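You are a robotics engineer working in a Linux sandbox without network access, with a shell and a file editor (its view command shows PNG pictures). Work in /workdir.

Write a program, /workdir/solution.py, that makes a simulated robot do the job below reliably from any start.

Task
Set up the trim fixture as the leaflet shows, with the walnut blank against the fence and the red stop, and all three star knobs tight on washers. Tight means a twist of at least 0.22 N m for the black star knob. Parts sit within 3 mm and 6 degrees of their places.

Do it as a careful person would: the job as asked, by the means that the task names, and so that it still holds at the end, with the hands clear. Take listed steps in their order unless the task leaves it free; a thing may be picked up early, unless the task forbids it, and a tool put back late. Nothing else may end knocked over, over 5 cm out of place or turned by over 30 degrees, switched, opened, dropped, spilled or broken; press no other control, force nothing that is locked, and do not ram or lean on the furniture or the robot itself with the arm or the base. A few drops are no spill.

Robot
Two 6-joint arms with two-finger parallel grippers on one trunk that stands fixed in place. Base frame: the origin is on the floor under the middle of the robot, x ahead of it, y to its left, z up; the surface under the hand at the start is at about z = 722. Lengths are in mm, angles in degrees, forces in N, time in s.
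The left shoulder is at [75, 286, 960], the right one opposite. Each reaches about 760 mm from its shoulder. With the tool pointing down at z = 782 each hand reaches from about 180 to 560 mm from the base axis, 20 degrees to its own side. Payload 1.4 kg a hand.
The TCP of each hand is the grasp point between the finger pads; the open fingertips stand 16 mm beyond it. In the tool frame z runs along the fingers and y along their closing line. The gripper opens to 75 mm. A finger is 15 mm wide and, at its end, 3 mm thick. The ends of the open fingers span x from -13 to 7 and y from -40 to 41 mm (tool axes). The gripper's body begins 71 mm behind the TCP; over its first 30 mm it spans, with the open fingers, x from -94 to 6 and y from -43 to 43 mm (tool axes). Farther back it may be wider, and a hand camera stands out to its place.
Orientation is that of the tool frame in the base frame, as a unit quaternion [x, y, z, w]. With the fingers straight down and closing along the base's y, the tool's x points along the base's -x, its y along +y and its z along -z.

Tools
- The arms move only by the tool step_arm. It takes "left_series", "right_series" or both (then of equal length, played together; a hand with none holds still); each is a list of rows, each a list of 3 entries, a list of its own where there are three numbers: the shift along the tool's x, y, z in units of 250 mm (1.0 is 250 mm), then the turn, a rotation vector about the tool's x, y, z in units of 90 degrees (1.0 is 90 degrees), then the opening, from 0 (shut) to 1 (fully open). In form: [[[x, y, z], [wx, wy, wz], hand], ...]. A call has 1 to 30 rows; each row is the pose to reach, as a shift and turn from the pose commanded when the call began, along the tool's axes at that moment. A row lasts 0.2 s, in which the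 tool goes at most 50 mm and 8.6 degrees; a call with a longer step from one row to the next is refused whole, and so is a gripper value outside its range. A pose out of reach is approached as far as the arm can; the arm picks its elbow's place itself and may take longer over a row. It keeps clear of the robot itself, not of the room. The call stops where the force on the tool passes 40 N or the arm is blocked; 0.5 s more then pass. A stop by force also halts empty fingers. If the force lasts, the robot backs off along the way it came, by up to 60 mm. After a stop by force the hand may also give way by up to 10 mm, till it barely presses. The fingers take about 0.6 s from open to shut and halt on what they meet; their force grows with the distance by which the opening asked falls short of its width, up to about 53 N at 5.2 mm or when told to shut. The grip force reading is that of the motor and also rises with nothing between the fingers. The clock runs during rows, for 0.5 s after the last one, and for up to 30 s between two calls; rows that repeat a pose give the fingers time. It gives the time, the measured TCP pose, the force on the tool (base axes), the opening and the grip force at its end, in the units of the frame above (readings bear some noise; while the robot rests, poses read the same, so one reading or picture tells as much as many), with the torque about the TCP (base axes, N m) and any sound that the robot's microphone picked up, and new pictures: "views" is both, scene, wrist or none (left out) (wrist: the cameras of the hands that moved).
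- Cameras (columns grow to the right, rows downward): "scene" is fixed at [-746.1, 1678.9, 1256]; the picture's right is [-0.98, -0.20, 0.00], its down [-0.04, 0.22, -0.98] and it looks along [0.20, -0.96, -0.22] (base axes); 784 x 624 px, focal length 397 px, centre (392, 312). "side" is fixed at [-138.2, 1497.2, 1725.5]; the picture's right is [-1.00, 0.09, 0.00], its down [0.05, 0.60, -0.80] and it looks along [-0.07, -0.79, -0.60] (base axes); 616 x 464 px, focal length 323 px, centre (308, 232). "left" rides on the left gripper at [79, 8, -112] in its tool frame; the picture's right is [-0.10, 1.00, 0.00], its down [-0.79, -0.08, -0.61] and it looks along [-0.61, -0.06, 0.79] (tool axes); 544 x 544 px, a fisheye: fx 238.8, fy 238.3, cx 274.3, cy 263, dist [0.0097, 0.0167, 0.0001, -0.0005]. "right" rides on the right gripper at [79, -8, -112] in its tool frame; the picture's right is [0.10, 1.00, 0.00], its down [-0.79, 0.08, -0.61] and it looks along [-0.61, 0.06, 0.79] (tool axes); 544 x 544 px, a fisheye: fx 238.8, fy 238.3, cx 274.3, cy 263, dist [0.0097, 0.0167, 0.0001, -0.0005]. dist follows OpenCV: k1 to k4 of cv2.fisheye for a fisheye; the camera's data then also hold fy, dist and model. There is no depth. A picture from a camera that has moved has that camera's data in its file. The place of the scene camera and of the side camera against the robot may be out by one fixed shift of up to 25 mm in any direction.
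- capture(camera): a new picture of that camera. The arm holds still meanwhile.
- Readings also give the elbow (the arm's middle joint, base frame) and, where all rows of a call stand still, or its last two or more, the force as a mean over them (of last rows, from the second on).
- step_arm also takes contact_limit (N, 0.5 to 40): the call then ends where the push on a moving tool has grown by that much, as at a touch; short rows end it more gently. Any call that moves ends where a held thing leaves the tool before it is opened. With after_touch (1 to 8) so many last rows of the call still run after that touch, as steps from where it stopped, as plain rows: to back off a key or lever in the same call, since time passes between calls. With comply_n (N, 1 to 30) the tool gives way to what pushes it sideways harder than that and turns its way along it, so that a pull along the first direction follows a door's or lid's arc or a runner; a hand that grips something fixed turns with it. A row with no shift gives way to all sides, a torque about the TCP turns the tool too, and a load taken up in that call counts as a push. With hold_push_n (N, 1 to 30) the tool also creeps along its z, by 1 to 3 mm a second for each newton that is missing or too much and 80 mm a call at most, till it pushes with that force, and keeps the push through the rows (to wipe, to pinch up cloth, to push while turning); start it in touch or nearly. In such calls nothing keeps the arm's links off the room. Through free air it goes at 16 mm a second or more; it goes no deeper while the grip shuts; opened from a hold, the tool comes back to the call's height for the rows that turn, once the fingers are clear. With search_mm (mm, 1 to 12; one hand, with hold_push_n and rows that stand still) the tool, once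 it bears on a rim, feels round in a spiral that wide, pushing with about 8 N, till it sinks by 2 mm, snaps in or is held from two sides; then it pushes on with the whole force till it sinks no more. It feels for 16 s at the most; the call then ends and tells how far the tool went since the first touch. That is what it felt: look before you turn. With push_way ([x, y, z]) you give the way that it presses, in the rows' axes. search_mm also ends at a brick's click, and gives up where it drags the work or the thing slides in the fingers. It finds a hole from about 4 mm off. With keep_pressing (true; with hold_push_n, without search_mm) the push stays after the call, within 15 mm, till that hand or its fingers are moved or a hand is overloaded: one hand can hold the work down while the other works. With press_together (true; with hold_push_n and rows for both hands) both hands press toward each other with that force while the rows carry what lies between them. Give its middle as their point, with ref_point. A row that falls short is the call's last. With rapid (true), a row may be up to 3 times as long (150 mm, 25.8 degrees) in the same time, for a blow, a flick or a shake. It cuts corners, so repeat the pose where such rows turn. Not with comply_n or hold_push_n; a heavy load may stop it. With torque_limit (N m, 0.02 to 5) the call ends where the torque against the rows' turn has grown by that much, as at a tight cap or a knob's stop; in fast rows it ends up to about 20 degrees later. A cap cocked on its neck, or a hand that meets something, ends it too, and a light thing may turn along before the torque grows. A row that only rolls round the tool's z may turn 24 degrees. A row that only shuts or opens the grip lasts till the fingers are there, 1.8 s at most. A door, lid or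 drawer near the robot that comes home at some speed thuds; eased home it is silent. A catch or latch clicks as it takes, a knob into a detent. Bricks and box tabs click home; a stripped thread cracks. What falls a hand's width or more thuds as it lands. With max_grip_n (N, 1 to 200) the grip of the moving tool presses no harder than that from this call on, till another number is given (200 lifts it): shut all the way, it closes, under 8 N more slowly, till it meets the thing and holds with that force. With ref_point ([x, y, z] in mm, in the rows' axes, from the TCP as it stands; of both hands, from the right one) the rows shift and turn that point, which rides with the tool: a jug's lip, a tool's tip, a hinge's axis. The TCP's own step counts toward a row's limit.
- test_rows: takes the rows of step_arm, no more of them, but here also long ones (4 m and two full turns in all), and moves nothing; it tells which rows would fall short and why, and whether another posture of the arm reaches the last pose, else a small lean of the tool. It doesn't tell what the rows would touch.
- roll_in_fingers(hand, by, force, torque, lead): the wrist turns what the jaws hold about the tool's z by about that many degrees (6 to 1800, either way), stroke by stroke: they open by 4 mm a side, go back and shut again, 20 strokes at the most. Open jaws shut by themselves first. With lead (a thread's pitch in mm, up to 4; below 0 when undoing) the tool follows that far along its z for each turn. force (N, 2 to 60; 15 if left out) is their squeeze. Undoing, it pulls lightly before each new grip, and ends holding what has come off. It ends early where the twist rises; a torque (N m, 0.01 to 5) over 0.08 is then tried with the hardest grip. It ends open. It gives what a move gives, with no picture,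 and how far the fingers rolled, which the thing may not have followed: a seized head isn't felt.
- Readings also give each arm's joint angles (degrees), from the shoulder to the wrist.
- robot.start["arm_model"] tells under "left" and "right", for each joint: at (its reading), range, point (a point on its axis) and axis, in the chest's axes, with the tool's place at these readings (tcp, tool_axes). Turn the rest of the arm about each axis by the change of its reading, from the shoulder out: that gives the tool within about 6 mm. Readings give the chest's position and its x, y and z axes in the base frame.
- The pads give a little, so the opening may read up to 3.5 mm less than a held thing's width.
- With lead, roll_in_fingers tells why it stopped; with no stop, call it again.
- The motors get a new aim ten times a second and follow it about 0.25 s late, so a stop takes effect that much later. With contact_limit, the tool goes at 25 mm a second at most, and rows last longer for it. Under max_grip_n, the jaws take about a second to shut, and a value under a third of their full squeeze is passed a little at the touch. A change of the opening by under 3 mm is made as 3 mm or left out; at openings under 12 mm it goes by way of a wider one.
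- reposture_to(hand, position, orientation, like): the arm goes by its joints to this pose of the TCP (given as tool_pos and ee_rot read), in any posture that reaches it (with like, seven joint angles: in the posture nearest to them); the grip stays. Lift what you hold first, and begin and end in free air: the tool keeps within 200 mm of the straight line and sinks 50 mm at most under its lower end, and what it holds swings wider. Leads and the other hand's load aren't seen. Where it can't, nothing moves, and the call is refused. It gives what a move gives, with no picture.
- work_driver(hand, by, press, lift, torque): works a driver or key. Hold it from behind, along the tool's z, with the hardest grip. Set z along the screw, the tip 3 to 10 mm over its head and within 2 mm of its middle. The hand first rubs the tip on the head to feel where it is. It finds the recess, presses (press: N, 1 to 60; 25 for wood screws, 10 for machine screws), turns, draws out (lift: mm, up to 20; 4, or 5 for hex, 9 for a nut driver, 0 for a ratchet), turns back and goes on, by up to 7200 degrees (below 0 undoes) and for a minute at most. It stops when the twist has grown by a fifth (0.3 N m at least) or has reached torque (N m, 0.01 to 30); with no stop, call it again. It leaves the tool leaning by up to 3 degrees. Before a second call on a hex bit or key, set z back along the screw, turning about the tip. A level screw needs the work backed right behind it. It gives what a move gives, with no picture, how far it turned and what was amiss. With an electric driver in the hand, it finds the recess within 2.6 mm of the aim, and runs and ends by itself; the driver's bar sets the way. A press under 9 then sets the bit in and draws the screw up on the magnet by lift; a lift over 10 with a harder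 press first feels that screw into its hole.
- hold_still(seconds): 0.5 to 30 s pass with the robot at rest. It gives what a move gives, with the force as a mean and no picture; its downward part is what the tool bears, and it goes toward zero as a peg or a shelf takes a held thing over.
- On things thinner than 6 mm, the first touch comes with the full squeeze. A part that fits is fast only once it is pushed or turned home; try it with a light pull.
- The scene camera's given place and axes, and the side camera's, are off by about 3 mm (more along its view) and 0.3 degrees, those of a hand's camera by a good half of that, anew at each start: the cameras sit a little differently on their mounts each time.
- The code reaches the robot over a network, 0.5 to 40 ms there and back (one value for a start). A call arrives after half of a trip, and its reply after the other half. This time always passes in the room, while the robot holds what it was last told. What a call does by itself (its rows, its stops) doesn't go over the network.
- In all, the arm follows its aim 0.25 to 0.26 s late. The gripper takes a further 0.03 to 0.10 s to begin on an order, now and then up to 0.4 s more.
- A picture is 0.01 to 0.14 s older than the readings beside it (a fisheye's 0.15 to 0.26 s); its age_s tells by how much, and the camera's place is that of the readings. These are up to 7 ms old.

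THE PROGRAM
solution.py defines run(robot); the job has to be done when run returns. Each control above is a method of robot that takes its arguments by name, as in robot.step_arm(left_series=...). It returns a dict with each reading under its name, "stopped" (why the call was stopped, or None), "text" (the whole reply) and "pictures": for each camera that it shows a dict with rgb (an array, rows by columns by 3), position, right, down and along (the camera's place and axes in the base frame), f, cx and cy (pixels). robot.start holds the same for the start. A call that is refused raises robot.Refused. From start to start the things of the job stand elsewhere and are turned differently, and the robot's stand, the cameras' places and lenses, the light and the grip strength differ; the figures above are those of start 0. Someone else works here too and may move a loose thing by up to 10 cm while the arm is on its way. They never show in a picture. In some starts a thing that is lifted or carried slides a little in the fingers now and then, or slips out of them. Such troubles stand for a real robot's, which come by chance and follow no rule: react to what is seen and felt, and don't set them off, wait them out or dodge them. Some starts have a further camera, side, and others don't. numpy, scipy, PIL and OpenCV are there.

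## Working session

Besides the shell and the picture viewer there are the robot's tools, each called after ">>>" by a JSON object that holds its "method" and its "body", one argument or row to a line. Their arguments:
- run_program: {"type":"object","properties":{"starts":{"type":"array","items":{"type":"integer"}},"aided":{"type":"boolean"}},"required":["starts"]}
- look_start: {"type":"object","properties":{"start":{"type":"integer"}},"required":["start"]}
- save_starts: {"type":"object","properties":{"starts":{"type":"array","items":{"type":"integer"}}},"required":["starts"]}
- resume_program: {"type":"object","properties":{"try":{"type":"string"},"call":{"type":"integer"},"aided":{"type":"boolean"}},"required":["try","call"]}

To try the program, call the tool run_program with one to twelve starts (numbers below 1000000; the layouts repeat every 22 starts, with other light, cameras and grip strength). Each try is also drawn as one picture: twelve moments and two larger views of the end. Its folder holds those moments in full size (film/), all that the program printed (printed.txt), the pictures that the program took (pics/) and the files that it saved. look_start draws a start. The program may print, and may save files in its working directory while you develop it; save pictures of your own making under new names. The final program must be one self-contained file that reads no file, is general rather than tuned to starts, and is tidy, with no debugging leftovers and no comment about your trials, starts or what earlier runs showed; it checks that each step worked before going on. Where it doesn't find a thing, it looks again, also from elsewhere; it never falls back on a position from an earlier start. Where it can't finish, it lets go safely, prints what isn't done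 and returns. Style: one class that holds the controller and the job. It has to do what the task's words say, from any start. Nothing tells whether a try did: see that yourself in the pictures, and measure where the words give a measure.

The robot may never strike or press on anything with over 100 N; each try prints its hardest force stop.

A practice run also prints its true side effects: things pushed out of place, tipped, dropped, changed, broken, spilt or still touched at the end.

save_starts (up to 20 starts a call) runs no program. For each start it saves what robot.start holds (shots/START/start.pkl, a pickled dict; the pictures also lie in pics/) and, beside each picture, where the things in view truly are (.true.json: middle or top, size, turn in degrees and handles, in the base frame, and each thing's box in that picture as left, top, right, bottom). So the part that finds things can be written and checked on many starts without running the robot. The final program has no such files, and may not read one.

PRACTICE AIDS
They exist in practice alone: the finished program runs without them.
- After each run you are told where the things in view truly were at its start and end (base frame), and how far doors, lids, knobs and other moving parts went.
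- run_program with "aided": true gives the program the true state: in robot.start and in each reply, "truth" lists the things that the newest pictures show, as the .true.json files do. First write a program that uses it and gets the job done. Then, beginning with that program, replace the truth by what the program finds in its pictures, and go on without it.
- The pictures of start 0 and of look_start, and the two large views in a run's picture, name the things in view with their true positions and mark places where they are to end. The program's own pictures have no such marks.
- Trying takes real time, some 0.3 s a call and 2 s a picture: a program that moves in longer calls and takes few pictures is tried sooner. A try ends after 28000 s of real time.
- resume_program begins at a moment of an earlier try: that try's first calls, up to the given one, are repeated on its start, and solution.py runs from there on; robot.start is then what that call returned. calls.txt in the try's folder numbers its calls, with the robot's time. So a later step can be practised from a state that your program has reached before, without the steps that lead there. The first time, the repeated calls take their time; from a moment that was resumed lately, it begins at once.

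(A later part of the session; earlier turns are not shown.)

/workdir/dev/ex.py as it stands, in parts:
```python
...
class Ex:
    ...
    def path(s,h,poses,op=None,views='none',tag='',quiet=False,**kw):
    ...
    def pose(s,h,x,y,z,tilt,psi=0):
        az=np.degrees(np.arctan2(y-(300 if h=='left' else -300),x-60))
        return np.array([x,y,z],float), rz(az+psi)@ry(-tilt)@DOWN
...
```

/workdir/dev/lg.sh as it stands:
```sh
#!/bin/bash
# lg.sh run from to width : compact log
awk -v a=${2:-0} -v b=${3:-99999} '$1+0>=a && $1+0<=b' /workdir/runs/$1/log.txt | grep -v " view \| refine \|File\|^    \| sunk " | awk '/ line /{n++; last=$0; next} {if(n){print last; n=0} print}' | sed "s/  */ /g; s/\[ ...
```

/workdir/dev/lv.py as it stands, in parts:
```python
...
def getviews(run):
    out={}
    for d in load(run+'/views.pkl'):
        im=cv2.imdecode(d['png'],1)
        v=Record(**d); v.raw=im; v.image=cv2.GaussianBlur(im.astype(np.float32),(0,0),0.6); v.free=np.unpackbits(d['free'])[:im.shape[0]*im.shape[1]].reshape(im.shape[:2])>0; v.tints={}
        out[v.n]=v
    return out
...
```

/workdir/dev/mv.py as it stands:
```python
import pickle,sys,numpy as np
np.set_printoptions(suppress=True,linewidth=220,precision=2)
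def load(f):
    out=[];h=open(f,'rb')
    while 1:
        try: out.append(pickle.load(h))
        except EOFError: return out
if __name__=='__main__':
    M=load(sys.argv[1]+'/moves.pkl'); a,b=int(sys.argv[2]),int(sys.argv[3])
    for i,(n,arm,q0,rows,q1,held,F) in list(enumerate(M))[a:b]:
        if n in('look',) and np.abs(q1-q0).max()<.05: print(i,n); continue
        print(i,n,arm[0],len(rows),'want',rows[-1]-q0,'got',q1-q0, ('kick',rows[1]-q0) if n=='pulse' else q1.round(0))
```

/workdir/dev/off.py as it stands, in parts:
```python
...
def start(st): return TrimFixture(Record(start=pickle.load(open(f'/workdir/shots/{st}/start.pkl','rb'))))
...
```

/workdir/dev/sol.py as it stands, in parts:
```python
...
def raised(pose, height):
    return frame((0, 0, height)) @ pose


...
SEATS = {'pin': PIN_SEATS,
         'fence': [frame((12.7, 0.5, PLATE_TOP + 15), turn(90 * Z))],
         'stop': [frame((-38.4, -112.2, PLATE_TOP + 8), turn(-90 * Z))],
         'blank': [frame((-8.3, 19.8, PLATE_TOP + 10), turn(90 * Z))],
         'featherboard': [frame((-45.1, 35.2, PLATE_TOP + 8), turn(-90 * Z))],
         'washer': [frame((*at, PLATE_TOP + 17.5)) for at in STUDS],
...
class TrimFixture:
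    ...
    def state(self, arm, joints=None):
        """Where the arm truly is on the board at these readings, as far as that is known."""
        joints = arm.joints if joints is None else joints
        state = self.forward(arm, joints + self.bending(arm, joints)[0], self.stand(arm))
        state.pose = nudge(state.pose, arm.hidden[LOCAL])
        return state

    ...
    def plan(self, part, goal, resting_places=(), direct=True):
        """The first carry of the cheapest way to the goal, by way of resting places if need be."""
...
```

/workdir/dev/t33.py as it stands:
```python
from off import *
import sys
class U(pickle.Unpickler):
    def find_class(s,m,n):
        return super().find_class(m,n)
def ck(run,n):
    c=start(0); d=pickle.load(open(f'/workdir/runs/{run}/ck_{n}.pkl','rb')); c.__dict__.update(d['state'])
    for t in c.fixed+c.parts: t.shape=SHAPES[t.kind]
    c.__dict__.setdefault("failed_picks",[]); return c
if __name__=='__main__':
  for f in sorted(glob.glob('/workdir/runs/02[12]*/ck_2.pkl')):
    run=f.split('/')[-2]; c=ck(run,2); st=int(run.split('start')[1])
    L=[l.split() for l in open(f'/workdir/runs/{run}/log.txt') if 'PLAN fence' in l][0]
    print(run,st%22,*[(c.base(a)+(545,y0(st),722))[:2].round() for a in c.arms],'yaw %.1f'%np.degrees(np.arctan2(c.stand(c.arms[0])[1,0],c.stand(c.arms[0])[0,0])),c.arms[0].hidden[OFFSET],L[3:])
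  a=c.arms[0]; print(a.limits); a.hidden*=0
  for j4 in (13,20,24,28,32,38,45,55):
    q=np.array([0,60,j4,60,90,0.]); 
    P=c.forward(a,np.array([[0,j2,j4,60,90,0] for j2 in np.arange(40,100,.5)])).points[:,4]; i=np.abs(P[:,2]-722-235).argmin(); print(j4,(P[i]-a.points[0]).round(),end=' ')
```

View /tmp/a.png

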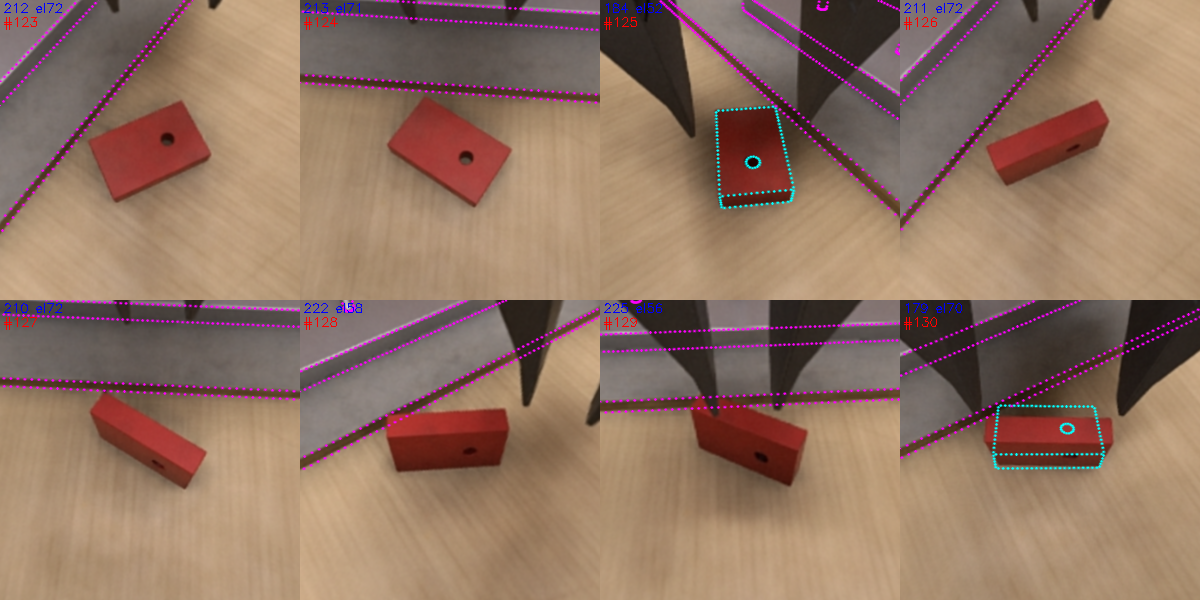

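```bash
cd /workdir/dev; export OMP_NUM_THREADS=1 OPENBLAS_NUM_THREADS=1; cat > /tmp/q.py <<'EOF'
import sys; sys.path.insert(0,'/workdir/dev')
from t33 import *
from lv import getviews
from mv import load
V=getviews('/workdir/runs/025_start295'); v=V[125]
P=[p for k,p,pl,h in v.parts if k=='stop'][0]; print(P); print('tool',v.tool); print(np.linalg.inv(P)@v.tool)
c=ck('025_start295',3); p=[t for t in c.parts if t.kind=='stop'][0]; p.pose=P
m=c.plan(p,raised(SEATS['stop'][0],2)); print(m.grip,m.start@m.grip,m.end)
M=load('/workdir/runs/025_start295/moves.pkl')
i=[i for i,x in enumerate(M) if np.abs(x[2]-v.joints).max()<.02]
for x in M[i[0]:i[0]+9]: print(x[0],len(x[3]),x[4].round(1),x[6],c.state(m.arm,x[4]).pose[:3,3])
EOF
python3 /tmp/q.py; cd ..; for r in 288 300; do echo == $r; dev/lg.sh 025_start$r 0 420 150 | grep -i "stop\|MISHAP\|gripped\|pressed" | head -50; done
```

```text
[[   0.87    0.5     0.   -208.32]
 [  -0.5     0.87   -0.     -9.02]
 [  -0.      0.      1.      8.03]
 [   0.      0.      0.      1.  ]]
tool [[  -0.48   -0.87    0.08 -217.7 ]
 [  -0.86    0.49    0.16  -19.51]
 [  -0.18    0.     -0.98   63.63]
 [   0.      0.      0.      1.  ]]
[[  0.    -1.    -0.    -3.  ]
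 [ -0.98  -0.     0.18 -13.7 ]
 [ -0.18   0.    -0.98  55.62]
 [  0.     0.     0.     1.  ]]
[[ -0.    -1.     0.    -0.  ]
 [ -0.98   0.     0.17 -14.06]
 [ -0.17   0.    -0.98  10.78]
 [  0.     0.     0.     1.  ]] [[  -0.49   -0.87    0.09 -215.27]
 [  -0.86    0.5     0.15  -21.25]
 [  -0.17    0.     -0.98   18.79]
 [   0.      0.      0.      1.  ]] [[   0.     1.     0.   -38.4]
 [  -1.     0.     0.  -112.2]
 [   0.     0.     1.    38.9]
 [   0.     0.     0.     1. ]]
pulse 4 [ 22.5  23.4 123.8  33.9  99.5  82.7] [ 1.1 -0.4 -0.4] [-215.67  -20.71   62.72]
follow 10 [ 22.6  31.4 125.7  24.3  99.7  82.7] [-0.6  0.1 -0.7] [-216.35  -19.93   16.84]
pulse 4 [ 22.6  30.9 125.7  23.8  99.7  82.7] [0.2 0.7 0.9] [-212.98  -21.5    19.2 ]
pulse 4 [ 22.7  31.5 125.7  24.   99.7  82.7] [-0.1  0.2 -0.2] [-215.38  -20.84   16.32]
pulse 4 [ 22.7  31.  125.7  24.4  99.9  82.7] [ 0.1  0.7 -0.1] [-215.03  -20.33   18.77]
follow 10 [ 22.6  23.4 123.9  34.1  99.9  82.7] [ 0.   0.5 -0.7] [-216.63  -19.25   62.47]
follow 16 [ 27.5  22.  111.1  40.6  85.2 -24.5] [ 0.6 -1.7  0.3] [-194.7   -38.73  115.92]
follow 11 [ 19.5  22.9 109.8  41.   93.8  26.3] [0.6 0.  0.1] [-176.42   -9.94  115.74]
follow 12 [ 32.   11.9 127.6  33.7  85.4 -23.5] [0.9 0.4 0.4] [-256.71  -31.24  105.38]
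== 288
37 fetch stop [142. -50.4 25. ] [((0.54), [142.6, -50.1, 19.8])]
37 PLAN stop left 17.21 7.04 6
39 hover stop 0.7
44 MISHAP the left arm was stopped: stopped in row 20 (left hand): the force on the tool passed its limit at 40 N (the readings are from after the sto
54 fetch stop [142.3 -52. 25. ] [((0.59), [142.4, -53.6, 20])]
54 PLAN stop left 17.31 7.14 6
56 hover stop 0.68
60 pressed [-16.5 12.4 -15.7 1.4 4.5 1.6] [3.2 -0.9 7.5]
66 fetch stop [68. 18.9 25. ] [((0.6), [142.6, -55.3, 19.8])]
66 PLAN stop left 17.56 7.38 6
68 hover stop 0.68
72 pressed [-16.1 12. -15.7 1.4 4.4 1.2] [2.9 -0.4 7.6]
78 fetch stop [68.4 19.6 25. ] [((0.61), [142.6, -57.2, 19.8])]
78 PLAN stop left 17.77 7.57 6
80 hover stop 0.62
85 gripped 69.7 [0.5 -0.5 -0.5 0.1 0. -0. ]
90 MISHAP the left arm was stopped: stopped in row 8 (left hand): the held thing left the tool; the commanded pose is now the measured one
100 fetch stop [69.8 -138.3 25. ] [((0.61), [158, -87.8, 20])]
100 PLAN stop
103 hover stop 0.61
108 pressed [-0.9 10.3 -5.4 1.3 0.6 1.7] [4.1 -4.1 5.8]
114 fetch stop [158.4 19.4 25. ] [((0.59), [160.3, 16.7, 20])]
114 PLAN stop left 16.88 6.67 6
116 hover stop 0.65
121 gripped 69.7 [-0. 0.6 -0.3 0.4 0.2 0.4]
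146 gripped 8.4 [0.3 -0.6 0.7 -0.3 -0.3 -0.1]
178 gripped 8.7 [-0.1 -0.6 -0.4 0.1 0.5 -0.1]
209 gripped 29.7 [-0.6 0.3 -0.4 -0. 0.1 -0.1]
234 fetch stop [-207.3 -143.9 25. ] [((0.57), [-204.9, -146.6, 8.3])]
234 PLAN stop left 5.02 1.28 1
237 hover stop 0.62
244 gripped 43.1 [0.4 -0.4 0.5 -0. -0.1 0.1]
260 SEAT stop 0.72 [0.3 0.5 0.4 -0.3 -0.6 -0.2]
273 gripped 11.2 [3. 0.3 2. -0. -0.6 0.2]
315 gripped 58.2 [-0.9 -0.1 -0.3 0.2 0.4 0.3]
344 gripped 22.7 [-0.1 -1.2 0. -0.3 -0.2 -0.1]
379 gripped 21.8 [1.1 0. 0.2 -0.2 -0.3 -0.3]
409 gripped 21.8 [0.4 -0.2 -0.8 -0.1 -0. 0.1]
== 300
37 fetch stop [106.9 -16. 25. ] [((0.66), [106.7, -15.7, 20.2])]
51 gripped 8.6 [-0.9 -0.1 -0.7 -0.2 0.4 -0.1]
92 gripped 8.7 [-1.1 -0.3 -0.1 0.2 0.3 -0.2]
126 gripped 8.7 [-0.1 -0.2 -0.2 0.2 0.4 -0.1]
170 MISHAP the fence is no longer where it was
186 pressed [2.5 0.4 -0.1 0.3 -0.6 -0. ] [5.6 1.6 7. ]
197 gripped 29.6 [1.5 -0.4 0.8 0.1 -0.4 -0. ]
217 gripped 29.6 [-0.3 0.4 0.3 0.5 -0.3 -0.4]
262 MISHAP the fence could not be lined up
286 gripped 29.6 [0.1 -0.3 -1.2 0.1 0.1 0. ]
335 fetch stop [106.7 -15.7 25. ] [((0.47), [105.2, -15.6, 21.1])]
335 PLAN stop left 14.87 4.26 9
337 hover stop 0.54
341 gripped 43.2 [-1.1 0.3 0.6 -0.2 -0.3 -0.2]
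355 fetch stop [-216.3 -132.1 25. ] [((0.57), [-220.6, -127.6, 8.4])]
355 PLAN stop left 5.36 0.92 1
358 hover stop 0.61
364 gripped 43.2 [-0.2 0.6 -0.4 0.2 -0.2 0.1]
369 MISHAP the left arm was stopped: stopped in row 8 (left hand): the held thing left the tool; the commanded pose is now the measured one
379 fetch stop [-45.9 -123.1 25. ] [((0.56), [-132.4, -176.7, 20.4])]
379 PLAN stop left 6.79 1.08 1
382 hover stop 0.54
386 gripped 43.0 [1.3 0.1 0.9 -0.4 0.3 0.3]
411 SEAT stop 0.75 [0.5 0.5 0.3 -0.2 -0.6 0.4]
```

```bash
cd /workdir; grep -n "CKPT" runs/025_start306/log.txt | cut -c1-60; dev/lg.sh 025_start306 440 640 170 | grep -v "fetch washer.*\[\]$" | head -60
```

```text
550:75 == CKPT 0 t=206 real=498 cpu=67
609:115 == CKPT 1 t=276 real=613 cpu=70
926:386 == CKPT 2 t=669 real=1449 cpu=81
1069:420 == CKPT 3 t=737 real=1583 cpu=91
1123:451 == CKPT 4 t=789 real=1682 cpu=93
1233:502 == CKPT 5 t=887 real=1842 cpu=99
1316:541 == CKPT 6 t=966 real=1974 cpu=106
1363:581 == CKPT 7 t=1036 real=2086 cpu=109
1431:640 == CKPT 8 t=1144 real=2239 cpu=115
444 line 2 [-0. -0. 0. 0.3 0.3 0.1] 6.56
448 entered [-0.1 0.7 -32.3 0.1 0.1 -0. ] [2.1 -1.4 0.3]
451 SEAT stop 0.82 [-0.2 0.4 0.3 -0.2 -0.7 -0.3]
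451 seat-truth 1 [-38.6 -111.8 37.2] ([-38, -112, 37], -90, 0)
451 == CKPT 4 t=789 real=1682 cpu=93
459 fetch blank [-43.3 247.4 25. ] [((0.52), [-42.9, 247.2, 23.1])]
459 PLAN blank left 4.34 0.03 1
461 hover blank 0.51
461 hover-truth [-43.2 247. 23. ] ([-43, 247, 22], 176, 0)
466 gripped 10.8 [0.3 -0.2 -0.2 -0.2 -0.1 0.1]
470 SLID
473 put [0.4 2.3 3.2 -0.3 0.4 -0. ] [0.1 -0.3 1. ]
488 pushed [-23.2 134.7 37.7] 134.8 [-16. 129.4 38.5] 129.8
495 squeezed 41.9
498 SEAT blank 0.71 [-0.3 2.7 0. -0. -0. 0. ]
498 seat-truth 1 [-8.6 22.5 38.9] ([-9, 22, 39], 90, 0)
502 SEAT blank 0.74 [-0.6 2. 0.8 0. -1.2 0.1]
502 seat-truth 2 [-8.9 21.8 39.7] ([-9, 22, 39], 90, 0)
502 == CKPT 5 t=887 real=1842 cpu=99
510 fetch featherboard [2.3 408.9 25. ] [((0.48), [2, 408.9, 18.2])]
510 PLAN featherboard
510 DRAG left 0.9 [21.7 389.5 47.9] [-52.5 315.2 47.9] [0.4 0.1 -0.9]
512 hover featherboard 0.46
512 hover-truth [1.7 409.2 18.1] ([2, 409, 19], -59, 9)
515 pressed [-9.5 -4.5 -4.9 -0.6 2.1 -0.2] [3.1 3. 7.4]
521 fetch featherboard [-72.5 334.9 25. ] [((0.55), [-64.5, 342.2, 19.5])]
521 PLAN featherboard left 4.09 0.82 1
523 hover featherboard 0.55
523 hover-truth [-64.5 341.8 19.5] ([-65, 342, 20], -73, 0)
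525 gripped 58.3 [0.3 -0.5 -0. 0.2 -0.2 -0.2]
527 lean 0.0 19
535 line 1 [-0.2 -0.1 0. 0.5 0.3 0. ] 5.82
538 entered [-0.4 0.7 -15.3 -0.1 0. 0.2] [-1.3 0.8 -1.6]
541 SEAT featherboard 0.61 [-0.4 0.7 -1. -0.4 -0.2 0.2]
541 seat-truth 1 [-45.5 35.9 35.9] ([-45, 36, 37], -90, 0)
541 == CKPT 6 t=966 real=1974 cpu=106
550 fetch washer [-85. -261.9 25. ] [((0.59), [-85, -261.8, 21.3])]
550 PLAN washer left 6.76 1.98 1
553 hover washer 0.33
553 hover-truth [-84.8 -262.3 21.3] ([-85, -262, 21], -90, 0)
561 gripped 22.6 [0.7 -0.3 0.8 -0. -0.1 0. ]
563 lean 0.0 5
575 line 2 [-0. -0.4 0. 0.1 0.7 -0. ] 6.26
578 entered [0.5 -0.1 -10.9 -0.3 -0.6 -0. ] [0.1 0.2 0. ]
581 SEAT washer 0.45 [-0. 0.2 0.3 -0.1 -1. -0. ]
581 seat-truth 1 [-59.4 80.4 46.7] ([-60, 80, 46], -75, 0)
581 == CKPT 7 t=1036 real=2086 cpu=109
590 fetch washer [-30.2 -261.9 25. ] [((0.45), [-30.1, -261.9, 21.4])]
590 PLAN washer left 10.2 2.27 1
593 hover washer 0.37
593 hover-truth [-30.4 -261.9 21.3] ([-30, -262, 21], -90, 0)
600 gripped 0.0 [-1.8 0.6 -4.7 0.2 0.7 -0.3]
600 MISHAP the jaws missed the washer
615 fetch washer [90. -220. 12.] [((0.45), [24.7, -262.1, 21.6])]
615 PLAN washer right 10.93 2.02 1
617 hover washer 0.26
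617 hover-truth [24.8 -261.8 21.6] ([25, -262, 21], -90, 0)
620 gripped 21.7 [-0.6 0.4 0.4 -0.2 -0.2 0.2]
622 lean 0.0 5
635 line 2 [0.3 0.2 0. 0.1 0.1 0.3] 3.02
```

```bash
cd /workdir; dev/lg.sh 025_start278 100 420 150 | grep -v "hover\|seat-truth"| head -70; awk '$1>=150 && $1<=200 && / line /' runs/025_start278/log.txt
```

```text
106 fetch pin [-85.1 -367. 25. ] [((0.36), [-86, -367.3, 36.8])]
106 PLAN pin right 8.5 0.74 1
114 gripped 8.6 [0.2 0. 0.7 0.2 0.1 0.1]
116 lean 0.0 0
125 line 1 [2.2 2. 5.9 0.5 -0.3 -0.8] -1.45
130 SLID
147 line 6 [0.1 0.1 0. -0.2 0.4 -0.5] 4.35
149 entered [1.3 0.6 -11.1 0.2 -0.2 -0.2] [-3.4 -2.2 0. ]
152 SEAT pin 0.38 [0. -0.1 -1.3 0.1 -0.2 -0. ]
152 == CKPT 2 t=284 real=574 cpu=43
161 fetch fence [0.2 205.2 25. ] [((0.59), [-0.2, 205.3, 27.1])]
161 PLAN fence left 17.85 0.23 3
165 gripped 29.7 [0.5 0.1 0.1 -0. -0.2 -0.1]
173 put [-4.3 0.8 0.8 -0.2 1.1 -0.2] [-0.9 -0.2 3.8]
179 fetch fence [-234.3 40.8 25. ] [((0.36), [-232.8, 41.1, 15.5])]
179 PLAN fence left 12.17 0.84 1
188 gripped 29.7 [-0. 0.4 -0.1 -0. 0.2 0.3]
190 lean 1.0 2
229 line 7 [37.1 -2.6 33.7 -0.5 -2.1 -0.4] -29.24
233 MISHAP the fence could not be lined up
239 put [-1.3 1.4 -0.2 0.3 0.3 0.5] [1.1 0.1 -1.2]
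250 fetch fence [-234.5 43. 25. ] [((0.37), [-233.9, 43.2, 15.1])]
250 PLAN fence left 13.73 0.86 1
256 gripped 29.7 [0.8 -0.7 -0.3 -0.4 0.3 0.4]
258 lean 2.0 8.72
272 line 2 [-0.1 0. 0. 0.3 1.3 -0.2] 2.59
276 entered [-1.3 0.4 -30.8 -0.3 -0.5 0.1] [-1.6 0. -2.7]
279 SEAT fence 0.72 [1.1 0.4 1.6 0.6 -0.1 -0.1]
279 == CKPT 3 t=567 real=1173 cpu=65
287 fetch stop [107.2 -15.7 25. ] [((0.4), [105.4, -14.7, 21])]
287 PLAN stop left 15.14 4.49 9
297 gripped 43.2 [-0.4 0.5 0.6 -0.1 0.3 -0.2]
305 put [2.4 -2.2 1.6 -0.6 -0.6 0.1] [-0.3 0.1 1.2]
312 fetch stop [-217.6 -132.2 25. ] [((0.57), [-215.5, -129.7, 8.3])]
312 PLAN stop left 5.54 0.9 1
318 gripped 43.2 [0. 1.3 0.1 0.5 0.1 0. ]
320 lean 0.0 2
322 SLID
331 line 2 [0.2 0. 0. 0.1 0. 0.1] 3.76
336 entered [0.3 -0.3 -31.8 0.1 -0.2 -0.2] [0. -0.8 0.9]
339 SEAT stop 0.61 [0.3 -0.3 0.5 -0.4 -0.3 -0.2]
339 == CKPT 4 t=686 real=1376 cpu=74
347 fetch blank [-0. 265.2 25. ] [((0.49), [-1.3, 265.3, 22.9])]
347 PLAN blank left 5.95 0.6 1
355 gripped 11.2 [0.8 -0.3 0.8 0.1 -0.2 -0.1]
367 put [0. -0.1 0.8 -0.6 -0.2 0.2] [-2.1 0.9 0.9]
379 pushed [-22.5 134.3 39.1] 134.49 [-20.2 132.2 38.5] 129.49
385 pushed [-22.2 132.7 39.1] 132.97 [-20.4 129. 38.6] 129.49
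390 squeezed 41.6
393 SEAT blank 0.45 [1.1 0.9 -0.4 0.1 0. -0.2]
393 == CKPT 5 t=787 real=1543 cpu=80
401 fetch featherboard [-43.9 393.6 25. ] [((0.31), [-44.1, 392.8, 28.4])]
401 PLAN featherboard left 5.01 1.21 1
410 gripped 58.1 [-0.3 0.3 -0.2 -0.6 0. 0.3]
412 lean 0.0 19
414 SLID
194 line 0 [19.7 -8.8  0.  -1.8 -1.5 -0.4] 6.55
199 line 1 [30.7 -3.3 22.  -0.3 -2.3 -0.2] -17.51
```

```bash
cd /workdir; awk '$1>=190 && $1<=233 && (/ line / || /view/)' runs/025_start278/log.txt | cut -c1-120; cd dev; cat > /tmp/q.py <<'EOF'
import sys; sys.path.insert(0,'/workdir/dev')
from mv import load
import numpy as np
run,kind=sys.argv[1:3]; a,b=int(sys.argv[3]),int(sys.argv[4])
M=[m for m in load('/workdir/runs/%s/moves.pkl'%run) if m[5]==kind]
np.set_printoptions(precision=1,suppress=True,linewidth=200)
for i,(n,arm,q0,rows,q1,held,F) in list(enumerate(M))[a:b]:
    if n=='look': continue
    print(i,n,arm[0],len(rows),'want',rows[-1]-q0,'got',q1-q0,'q',q1.round(0),F)
EOF
cp /tmp/q.py mk.py; python3 mk.py 025_start278 fence 6 45
```

```text
192   view 52 l 183/273 [-7.1  2.3 -1.4  0.1  0.   0.2]
194   view 53 l 188/266 [-9.1  1.7 -0.8 -0.1 -0.2  0.1]
194 line 0 [19.7 -8.8  0.  -1.8 -1.5 -0.4] 6.55
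199   view 54 l 221/335 [-14.7   1.8  10.5  -0.4  -2.4  -0.1]
199 line 1 [30.7 -3.3 22.  -0.3 -2.3 -0.2] -17.51
204   view 55 l 141/345 [-10.1   2.3  -8.7  -0.1   1.1   0.4]
204 line 2 [47.1 -2.6 39.   0.4 -5.1 -0.8] -34.53
209   view 56 l 114/346 [-1.6  0.2  0.5 -0.   0.2 -0.1]
209 line 3 [39.5 -2.  27.9  0.9 -2.5 -0.7] -23.42
214   view 57 l 246/341 [ 6.  -0.3 -1.6 -0.2 -0.  -0. ]
214 line 4 [43.4 -0.9 39.3  0.9 -6.2 -0.9] -34.78
219   view 58 l 248/345 [-7.3  0.3 -1.   0.   0.4 -0.1]
219 line 5 [35.2 -2.6 34.1 -0.6 -2.  -0.4] -29.65
224   view 59 l 241/345 [ 1.3 -0.2 -4.5  0.   0.4 -0. ]
224 line 6 [36.3 -1.8 33.1 -0.2 -2.3 -0.3] -28.58
229   view 60 l 246/345 [-1.5  0.3  0.6 -0.1  0.1  0. ]
229 line 7 [37.1 -2.6 33.7 -0.5 -2.1 -0.4] -29.24
6 follow l 26 want [-38.   28.2 -67.2  19.3 -43.8 140.5] got [-38.1  28.8 -69.   21.8 -41.7 140.6] q [ 4. 71. 34. 79. 67. 93.] [ 2.4  0.1 -1. ]
7 follow l 8 want [ 0.1  2.3 -3.1  0.3 -0.9  0. ] got [ 0.1  3.1 -3.6  1.1 -0.4  0.1] q [ 4. 75. 30. 80. 67. 93.] [ 0.4  1.2 -1.5]
8 follow l 10 want [ 0.3  4.6 -8.3  0.  -1.8  0. ] got [ 0.3  7.  -8.2  1.2 -1.4  0.1] q [ 4. 82. 22. 81. 66. 93.] [ 2.9  0.7 -2.8]
9 follow l 9 want [ 0.   0.  -4.4  0.9 -0.4  0. ] got [ 0.   0.6 -0.5  2.5 -0.  -0. ] q [ 4. 82. 22. 84. 66. 93.] [ 0.9  0.2 -2.1]
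10 follow l 10 want [ 0.   0.  -5.4 -0.6 -0.3  0. ] got [-0.  -0.7  2.7 -2.  -0.   0.3] q [ 4. 81. 24. 82. 66. 93.] [-2.8  0.2 -1.7]
11 follow l 10 want [ 0.   0.  -6.6  0.7 -0.4 -0.3] got [ 0.   1.2 -4.4  2.9 -0.1 -0.1] q [ 4. 83. 20. 85. 66. 93.] [ 0.4 -0.6 -1.3]
12 follow l 11 want [  0.    2.6 -10.3   0.   -0.3   0.3] got [-0.3  1.4 -1.6  3.8 -2.1  1.4] q [ 4. 86. 17. 89. 64. 95.] [-2.2  2.3  7.5]
13 follow l 11 want [ 0.4  0.  -6.5 -5.1  2.  -0.7] got [ 0.1  0.1  1.4 -3.5  0.5 -0.3] q [ 4. 86. 18. 85. 64. 94.] [0.3 0.6 3.2]
14 follow l 11 want [ 0.3  0.  -7.7 -1.6  1.5 -0.6] got [ 0.1  1.  -0.5  0.9  0.1 -0.9] q [ 4. 87. 18. 86. 64. 93.] [3.4 1.1 2.7]
15 follow l 11 want [ 0.   0.  -9.1 -1.4  0.8  0.1] got [-0.1 -0.4 -0.8 -0.6 -0.4  0.2] q [ 4. 87. 17. 85. 64. 94.] [3.2 0.9 5.7]
16 follow l 12 want [ 0.2  0.  -9.5 -2.7  0.8  0. ] got [-0.  -4.3  8.6 -4.1 -0.  -0. ] q [ 4. 83. 26. 81. 64. 94.] [-4.7  0.6  4.4]
17 follow l 12 want [  0.    2.3 -14.    0.    0.2  -0.3] got [-0.   2.4 -4.6  1.   0.1 -0.1] q [ 4. 85. 21. 82. 64. 94.] [ 2.8 -0.6  0.8]
18 follow l 12 want [  0.2   1.1 -12.    0.    0.7   0. ] got [ 0.  -0.6  0.8 -0.7 -0.   0.1] q [ 4. 84. 22. 82. 64. 94.] [4.7 2.2 5.1]
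19 follow l 12 want [  0.    1.3 -11.6   0.    0.2  -0.3] got [-0.1 -2.7  3.2 -4.2 -0.5 -0.1] q [ 4. 82. 25. 77. 63. 93.] [1.1 0.9 3.4]
20 follow l 11 want [  0.2   2.7 -12.1   0.3   0.9   0. ] got [ 0.1  0.4 -1.9 -1.7  0.4 -0. ] q [ 4. 81. 25. 77. 64. 93.] [-1.6  0.1  0.2]
21 follow l 10 want [ 0.   2.3 -9.7  1.2  0.1  0. ] got [-0.1  1.8 -1.2  3.3 -0.   0.1] q [ 4. 83. 23. 80. 64. 94.] [-1.5 -0.5 -0.6]
22 follow l 11 want [  0.2   1.6 -11.5   0.    0.6   0. ] got [ 0.2  3.7 -3.9  5.   0.3  0.1] q [ 4. 87. 20. 85. 64. 94.] [0.8 1.3 0.1]
23 follow l 13 want [  0.    1.5 -15.9   0.    0.4   0. ] got [-0.3 -1.1 -0.1 -0.7 -1.2  0.1] q [ 4. 86. 19. 84. 63. 94.] [6.  1.1 8.2]
24 follow l 12 want [  0.3   0.  -10.1  -1.1   1.6   0. ] got [ 0.2 -0.7  1.3 -2.5  0.5 -0. ] q [ 4. 85. 21. 82. 63. 94.] [ 0.8 -0.2  0.3]
25 follow l 11 want [ 0.   0.  -9.5  0.3  0.8 -0.3] got [-0.1 -2.   3.7 -1.1  0.3 -0.2] q [ 4. 83. 25. 81. 63. 94.] [-1.  -2.2  0.1]
26 follow l 12 want [ 0.2  0.  -9.7  0.   0.9  0. ] got [ 0.2 -1.  -0.8 -1.   0.9  0. ] q [ 4. 82. 24. 79. 64. 94.] [-1.8  0.8 -1.8]
27 follow l 10 want [ 0.   0.9 -8.   0.  -0.1 -0.1] got [-0.   1.8 -1.8  0.4  0.  -0. ] q [ 4. 84. 22. 80. 64. 94.] [-0.1  0.1 -1.5]
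28 follow l 11 want [ 0.   1.1 -9.7  0.  -0.1  0.1] got [ 0.1  2.  -1.5  2.   0.   0.1] q [ 4. 86. 20. 82. 64. 94.] [-2.6  0.8 -0.5]
29 follow l 12 want [  0.    0.  -10.3  -0.6   0.2   0.1] got [-0.1 -0.8 -1.2 -0.6  0.1 -0.1] q [ 4. 85. 19. 81. 64. 94.] [ 1.2 -0.8  5.7]
30 follow l 11 want [ 0.   1.4 -9.9  0.  -0.1  0.2] got [-0.1 -0.9  2.2 -0.1 -0.3  0.1] q [ 4. 84. 21. 81. 64. 94.] [ 1.4 -0.2  7.5]
31 follow l 11 want [  0.    1.9 -11.4   0.    0.    0. ] got [-0.1 -1.6  2.3 -3.1 -0.3 -0.3] q [ 4. 82. 23. 78. 64. 93.] [1.4 0.2 6. ]
32 follow l 11 want [ 0.   1.3 -9.9  0.1  0.2  0.2] got [ 0.1  2.9 -3.6  0.6  0.1  0.3] q [ 4. 84. 21. 79. 64. 94.] [-0.8  0.6 -2.2]
33 follow l 11 want [ 0.   0.  -9.6  1.3  0.3  0. ] got [-0.  -0.2 -0.9  1.6  0.3 -0.1] q [ 4. 84. 20. 81. 64. 94.] [1.1 0.2 2. ]
34 follow l 11 want [ 0.   0.  -8.3 -0.7 -0.1  0.1] got [ 0.  -0.7  1.7 -0.8 -0.   0. ] q [ 4. 84. 22. 80. 64. 94.] [-1.6 -0.3 -1. ]
35 follow l 11 want [ 0.   0.  -8.8 -0.4  0.   0.1] got [ 0.  -0.8  0.5 -2.2 -0.  -0.1] q [ 4. 83. 22. 78. 64. 93.] [ 3.8 -0.5 -0.2]
36 follow l 11 want [  0.    1.7 -10.8   0.5  -0.1   0. ] got [ 0.  -0.4  0.1 -1.1 -0.  -0. ] q [ 4. 81. 26. 77. 64. 93.] [-5.5  0.  -1.1]
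37 follow l 11 want [  0.    1.9 -10.4   1.2   0.1   0.2] got [-0.   2.3 -2.3  1.   0.   0.3] q [ 4. 83. 23. 78. 64. 94.] [ 3.4  0.3 -1.1]
38 follow l 11 want [ 0.   0.  -8.9  0.6  0.  -0.1] got [ 0.  -0.2 -1.6  1.3  0.  -0. ] q [ 4. 83. 22. 79. 64. 94.] [ 0.9  0.  -1.3]
39 follow l 11 want [ 0.   1.  -9.   0.   0.  -0.1] got [ 0.   2.8 -3.4  1.  -0.   0. ] q [ 4. 86. 18. 80. 64. 94.] [1.3 0.4 0.7]
40 follow l 13 want [-0.  -9.5 11.1 -1.7  0.   0. ] got [ -0.1 -11.3  14.1  -3.5   0.1   1. ] q [ 4. 75. 32. 77. 64. 95.] [-7.  0. -2.]
41 follow l 29 want [  35.1  -23.9   60.2  -17.    47.2 -144.9] got [  35.2  -24.2   60.9  -18.3   45.4 -145.1] q [ 39.  50.  93.  58. 110. -50.] [-0.7  0.8 -2.6]
42 follow l 10 want [ 3.1 -0.8  8.2 -4.9  0.3  3.9] got [ 3.1 -0.7  8.4 -4.9  0.3  4. ] q [ 42.  50. 102.  53. 110. -46.] [ 0.8  0.6 -3. ]
43 lower l 14 want [ 0.   1.3 -0.3 -1.2 -0.1 -0.1] got [ 0.   1.1 -0.4 -0.4 -0.   0. ] q [ 42.  51. 101.  53. 110. -46.] [ 0.6  0.1 -0.3]
44 follow l 9 want [-0.1 -6.9 -0.1  7.   0.  -0.1] got [-0.  -6.9  0.1  6.9  0.1 -0.2] q [ 42.  43. 103.  58. 110. -47.] [-0.3 -0.1 -2. ]
```

```bash
cd /workdir/dev; export OMP_NUM_THREADS=1 OPENBLAS_NUM_THREADS=1; python3 lv.py 025_start278 52 53 54 57 s=1 cols=2; awk '$1>=233 && $1<=279 && (/ line / || /view/)' ../runs/025_start278/log.txt | cut -c1-120;  awk '$1>=215 && $1<=320 && (/ line / || /view/|| /lean/)' ../runs/025_start300/log.txt | cut -c1-120
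```

```text
236   view 61 l 198/401 [35.7 -1.3  0.4 -0.4  0.  -0.8]
239   view 62 l 192/273 [-0.1  0.5 -0.  -0.   0.1  0.4]
248   view 63 l 118/291 [-1.3 -1.2  0.6 -0.1  0.2  0.2]
250   view 64 l 197/392 [ 0.2 -0.4 -0.8 -0.2 -0.  -0. ]
252   view 65 l 217/411 [ 1.2  1.4  0.4 -0.3 -0.   0.1]
257   view 66 l 194/291 [-0.2  0.1  0.  -0.1  0.1 -0.1]
260   view 67 l 192/270 [-2.4  2.5 -0.1 -0.2 -0.   0.5]
262   view 68 l 200/296 [-4.1  0.8  0.1 -0.1  0.1 -0. ]
262 line 0 [ 5.2 -1.7  0.  -0.3  0.2  0.1] 5.06
267   view 69 l 213/300 [-1.4  0.4 -0.2 -0.1  0.   0.1]
267 line 1 [ 3.  -0.3  2.5  0.   0.7 -0.1] 1.98
272   view 70 l 220/308 [-0.4 -0.3 -0.  -0.  -0.1 -0. ]
272 line 2 [-0.1  0.   0.   0.3  1.3 -0.2] 2.59
276   view 71 l 219/313 [-2.5  0.8  0.6 -0.1  0.   0.1]
279   view 72 l 172/375 [-1.2  0.2 -0.3  0.   0.5 -0.2]
218   view 60 l 136/303 [-0.6 -0.   0.5  0.   0.  -0.3]
219 lean 1.0 2
221   view 61 l 194/270 [-4.3  1.5 -0.5  0.   0.1  0.3]
223   view 62 l 195/291 [-4.8  0.6 -0.3 -0.   0.  -0.1]
223 line 0 [ 3.9 -1.8 -2.9 -0.4  0.6  0.2] 7.41
228   view 63 l 217/300 [-2.1 -0.1  0.1 -0.  -0.1  0. ]
228 line 1 [ 2.2  0.1  3.3  0.2  0.8 -0.2] 1.21
233   view 64 l 214/301 [-2.  -0.5 -0.2 -0.   0.1 -0. ]
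233 line 2 [ 3.4  0.2  3.9  0.4  0.5 -0.1] 0.65
238   view 65 l 216/293 [-12.3   1.3  -1.1  -0.   -0.2   0. ]
238 line 3 [ 9.7 -0.7  4.3 -0.1  0.7 -0.1] 0.21
243   view 66 l 210/291 [-13.    1.2  -0.7   0.    0.   -0. ]
243 line 4 [21.2 -2.7 17.6 -4.2  0.2 -0.3] -13.08
248   view 67 l 252/361 [ 4.1 -0.6  1.6 -0.1 -0.3  0. ]
248 line 5 [27.9 -0.8 29.  -0.2 -2.7 -0.2] -24.55
253   view 68 l 252/360 [-5.9  0.4  0.3 -0.1  0.2 -0. ]
253 line 6 [29.  -0.9 28.7  0.  -2.3 -0.3] -24.23
258   view 69 l 251/365 [-2.   0.6  3.1  0.  -0.2  0. ]
258 line 7 [20.1 -1.  24.2 -0.1  0.6  0. ] -19.74
265   view 70 l 243/396 [28.6 -1.6  1.3 -0.2  0.  -0.6]
270   view 71 l 209/274 [ 0.1  0.2  0.4 -0.   0.   0.1]
279   view 72 l 137/288 [-2.9  0.1  0.3 -0.1  0.2  0.3]
281   view 73 l 221/381 [-1.6  0.1 -1.  -0.1 -0.2 -0. ]
283   view 74 l 180/420 [-1.4  0.8  0.2 -0.2 -0.2  0.2]
287   view 75 l 134/312 [-0.6  0.3  0.5 -0.  -0.  -0.2]
288 lean 3.0 16.0
290   view 76 l 200/272 [-0.7  2.2 -0.2 -0.  -0.1  0.7]
292   view 77 l 229/309 [-0.4  0.2  0.  -0.1  0.   0.1]
292 line 0 [ 0.7 -2.4  0.  -0.4  0.3  0. ] 5.72
297   view 78 l 223/305 [-1.4 -0.  -0.1  0.   0.1 -0.1]
297 line 1 [ 0.9  0.4  0.  -0.5  0.1  0.1] 5.4
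300   view 79 l 222/306 [-0.1 -0.   0.   0.  -0.1  0.1]
300 line 2 [-0.2 -0.   0.  -0.7  0.3 -0.2] 4.84
302   view 80 l 231/311 [ 0.5 -0.7  0.1 -0.  -0.1 -0.1]
304   view 81 l 232/312 [-0.6 -0.  -0.2  0.   0.1  0.1]
304 line 0 [-1.1  1.   0.  -0.2  1.   0.4] 6.34
309   view 82 l 225/306 [-1.2  0.4 -0.2 -0.   0.   0. ]
309 line 1 [ 0.6  0.1  0.  -0.5  0.2  0. ] 5.57
311   view 83 l 225/307 [-1.   0.  -0.1 -0.   0.   0. ]
311 line 2 [ 0.6 -0.1  0.  -0.4  0.2  0. ] 5.55
316   view 84 l 224/310 [-0.4  0.1 -0.1 -0.  -0.   0.1]
316 line 3 [ 0.  -0.2  0.  -0.5  0.4  0. ] 5.45
318   view 85 l 230/311 [ 0.7 -0.4  0.1 -0.  -0.1  0. ]
320   view 86 l 226/308 [-0.3  0.   0.  -0.   0.1  0. ]
320 line 0 [ 0.3 -0.3  0.  -0.2  0.4  0. ] 5.14
```

View /tmp/a.png

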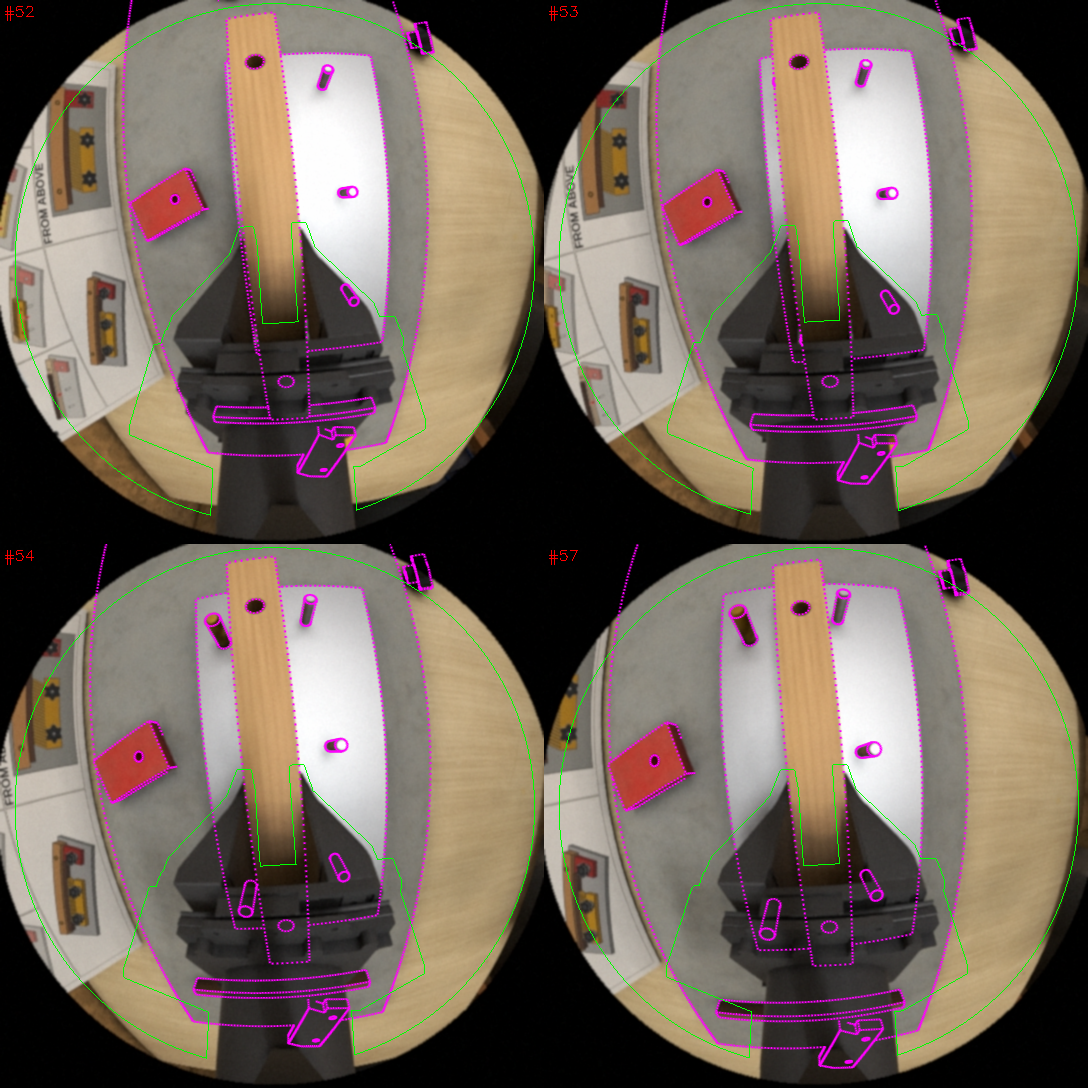

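```bash
cd /workdir/runs/025_start278; ls; sed -n 190,200p calls.txt | cut -c1-300; ls pics | sed -n 150,165p; cat pics/$(ls pics | grep json | sed -n 58p)
```

```text
calls.txt
ck_0.pkl
ck_1.pkl
ck_10.pkl
ck_11.pkl
ck_2.pkl
ck_3.pkl
ck_4.pkl
ck_5.pkl
ck_6.pkl
ck_7.pkl
ck_8.pkl
ck_9.pkl
film
film.png
log.txt
moves.pkl
pics
printed.txt
solution.py
views.pkl
190 367.4 s step_arm
191 373.2 s step_arm
192 374.0 s step_arm
193 376.3 s step_arm
194 377.0 s step_arm
195 379.9 s step_arm
196 382.3 s step_arm
197 384.8 s step_arm
198 387.6 s step_arm
199 388.3 s step_arm
200 391.3 s step_arm
196_left.png
199_left.json
199_left.png
204_left.json
204_left.png
208_left.json
208_left.png
210_left.json
210_left.png
213_left.json
213_left.png
221_left.json
221_left.png
225_left.json
225_left.png
227_left.json
{"position": [398.4, -201.9, 934.4], "right": [0.2863, 0.958, 0.0144], "down": [0.627, -0.1987, 0.7533], "along": [0.7245, -0.2065, -0.6576], "f": 238.8, "cx": 274.3, "cy": 263.0, "fy": 238.3, "dist": [0.0097, 0.0167, 0.0001, -0.0005], "model": "fisheye", "age_s": 0.23}
```

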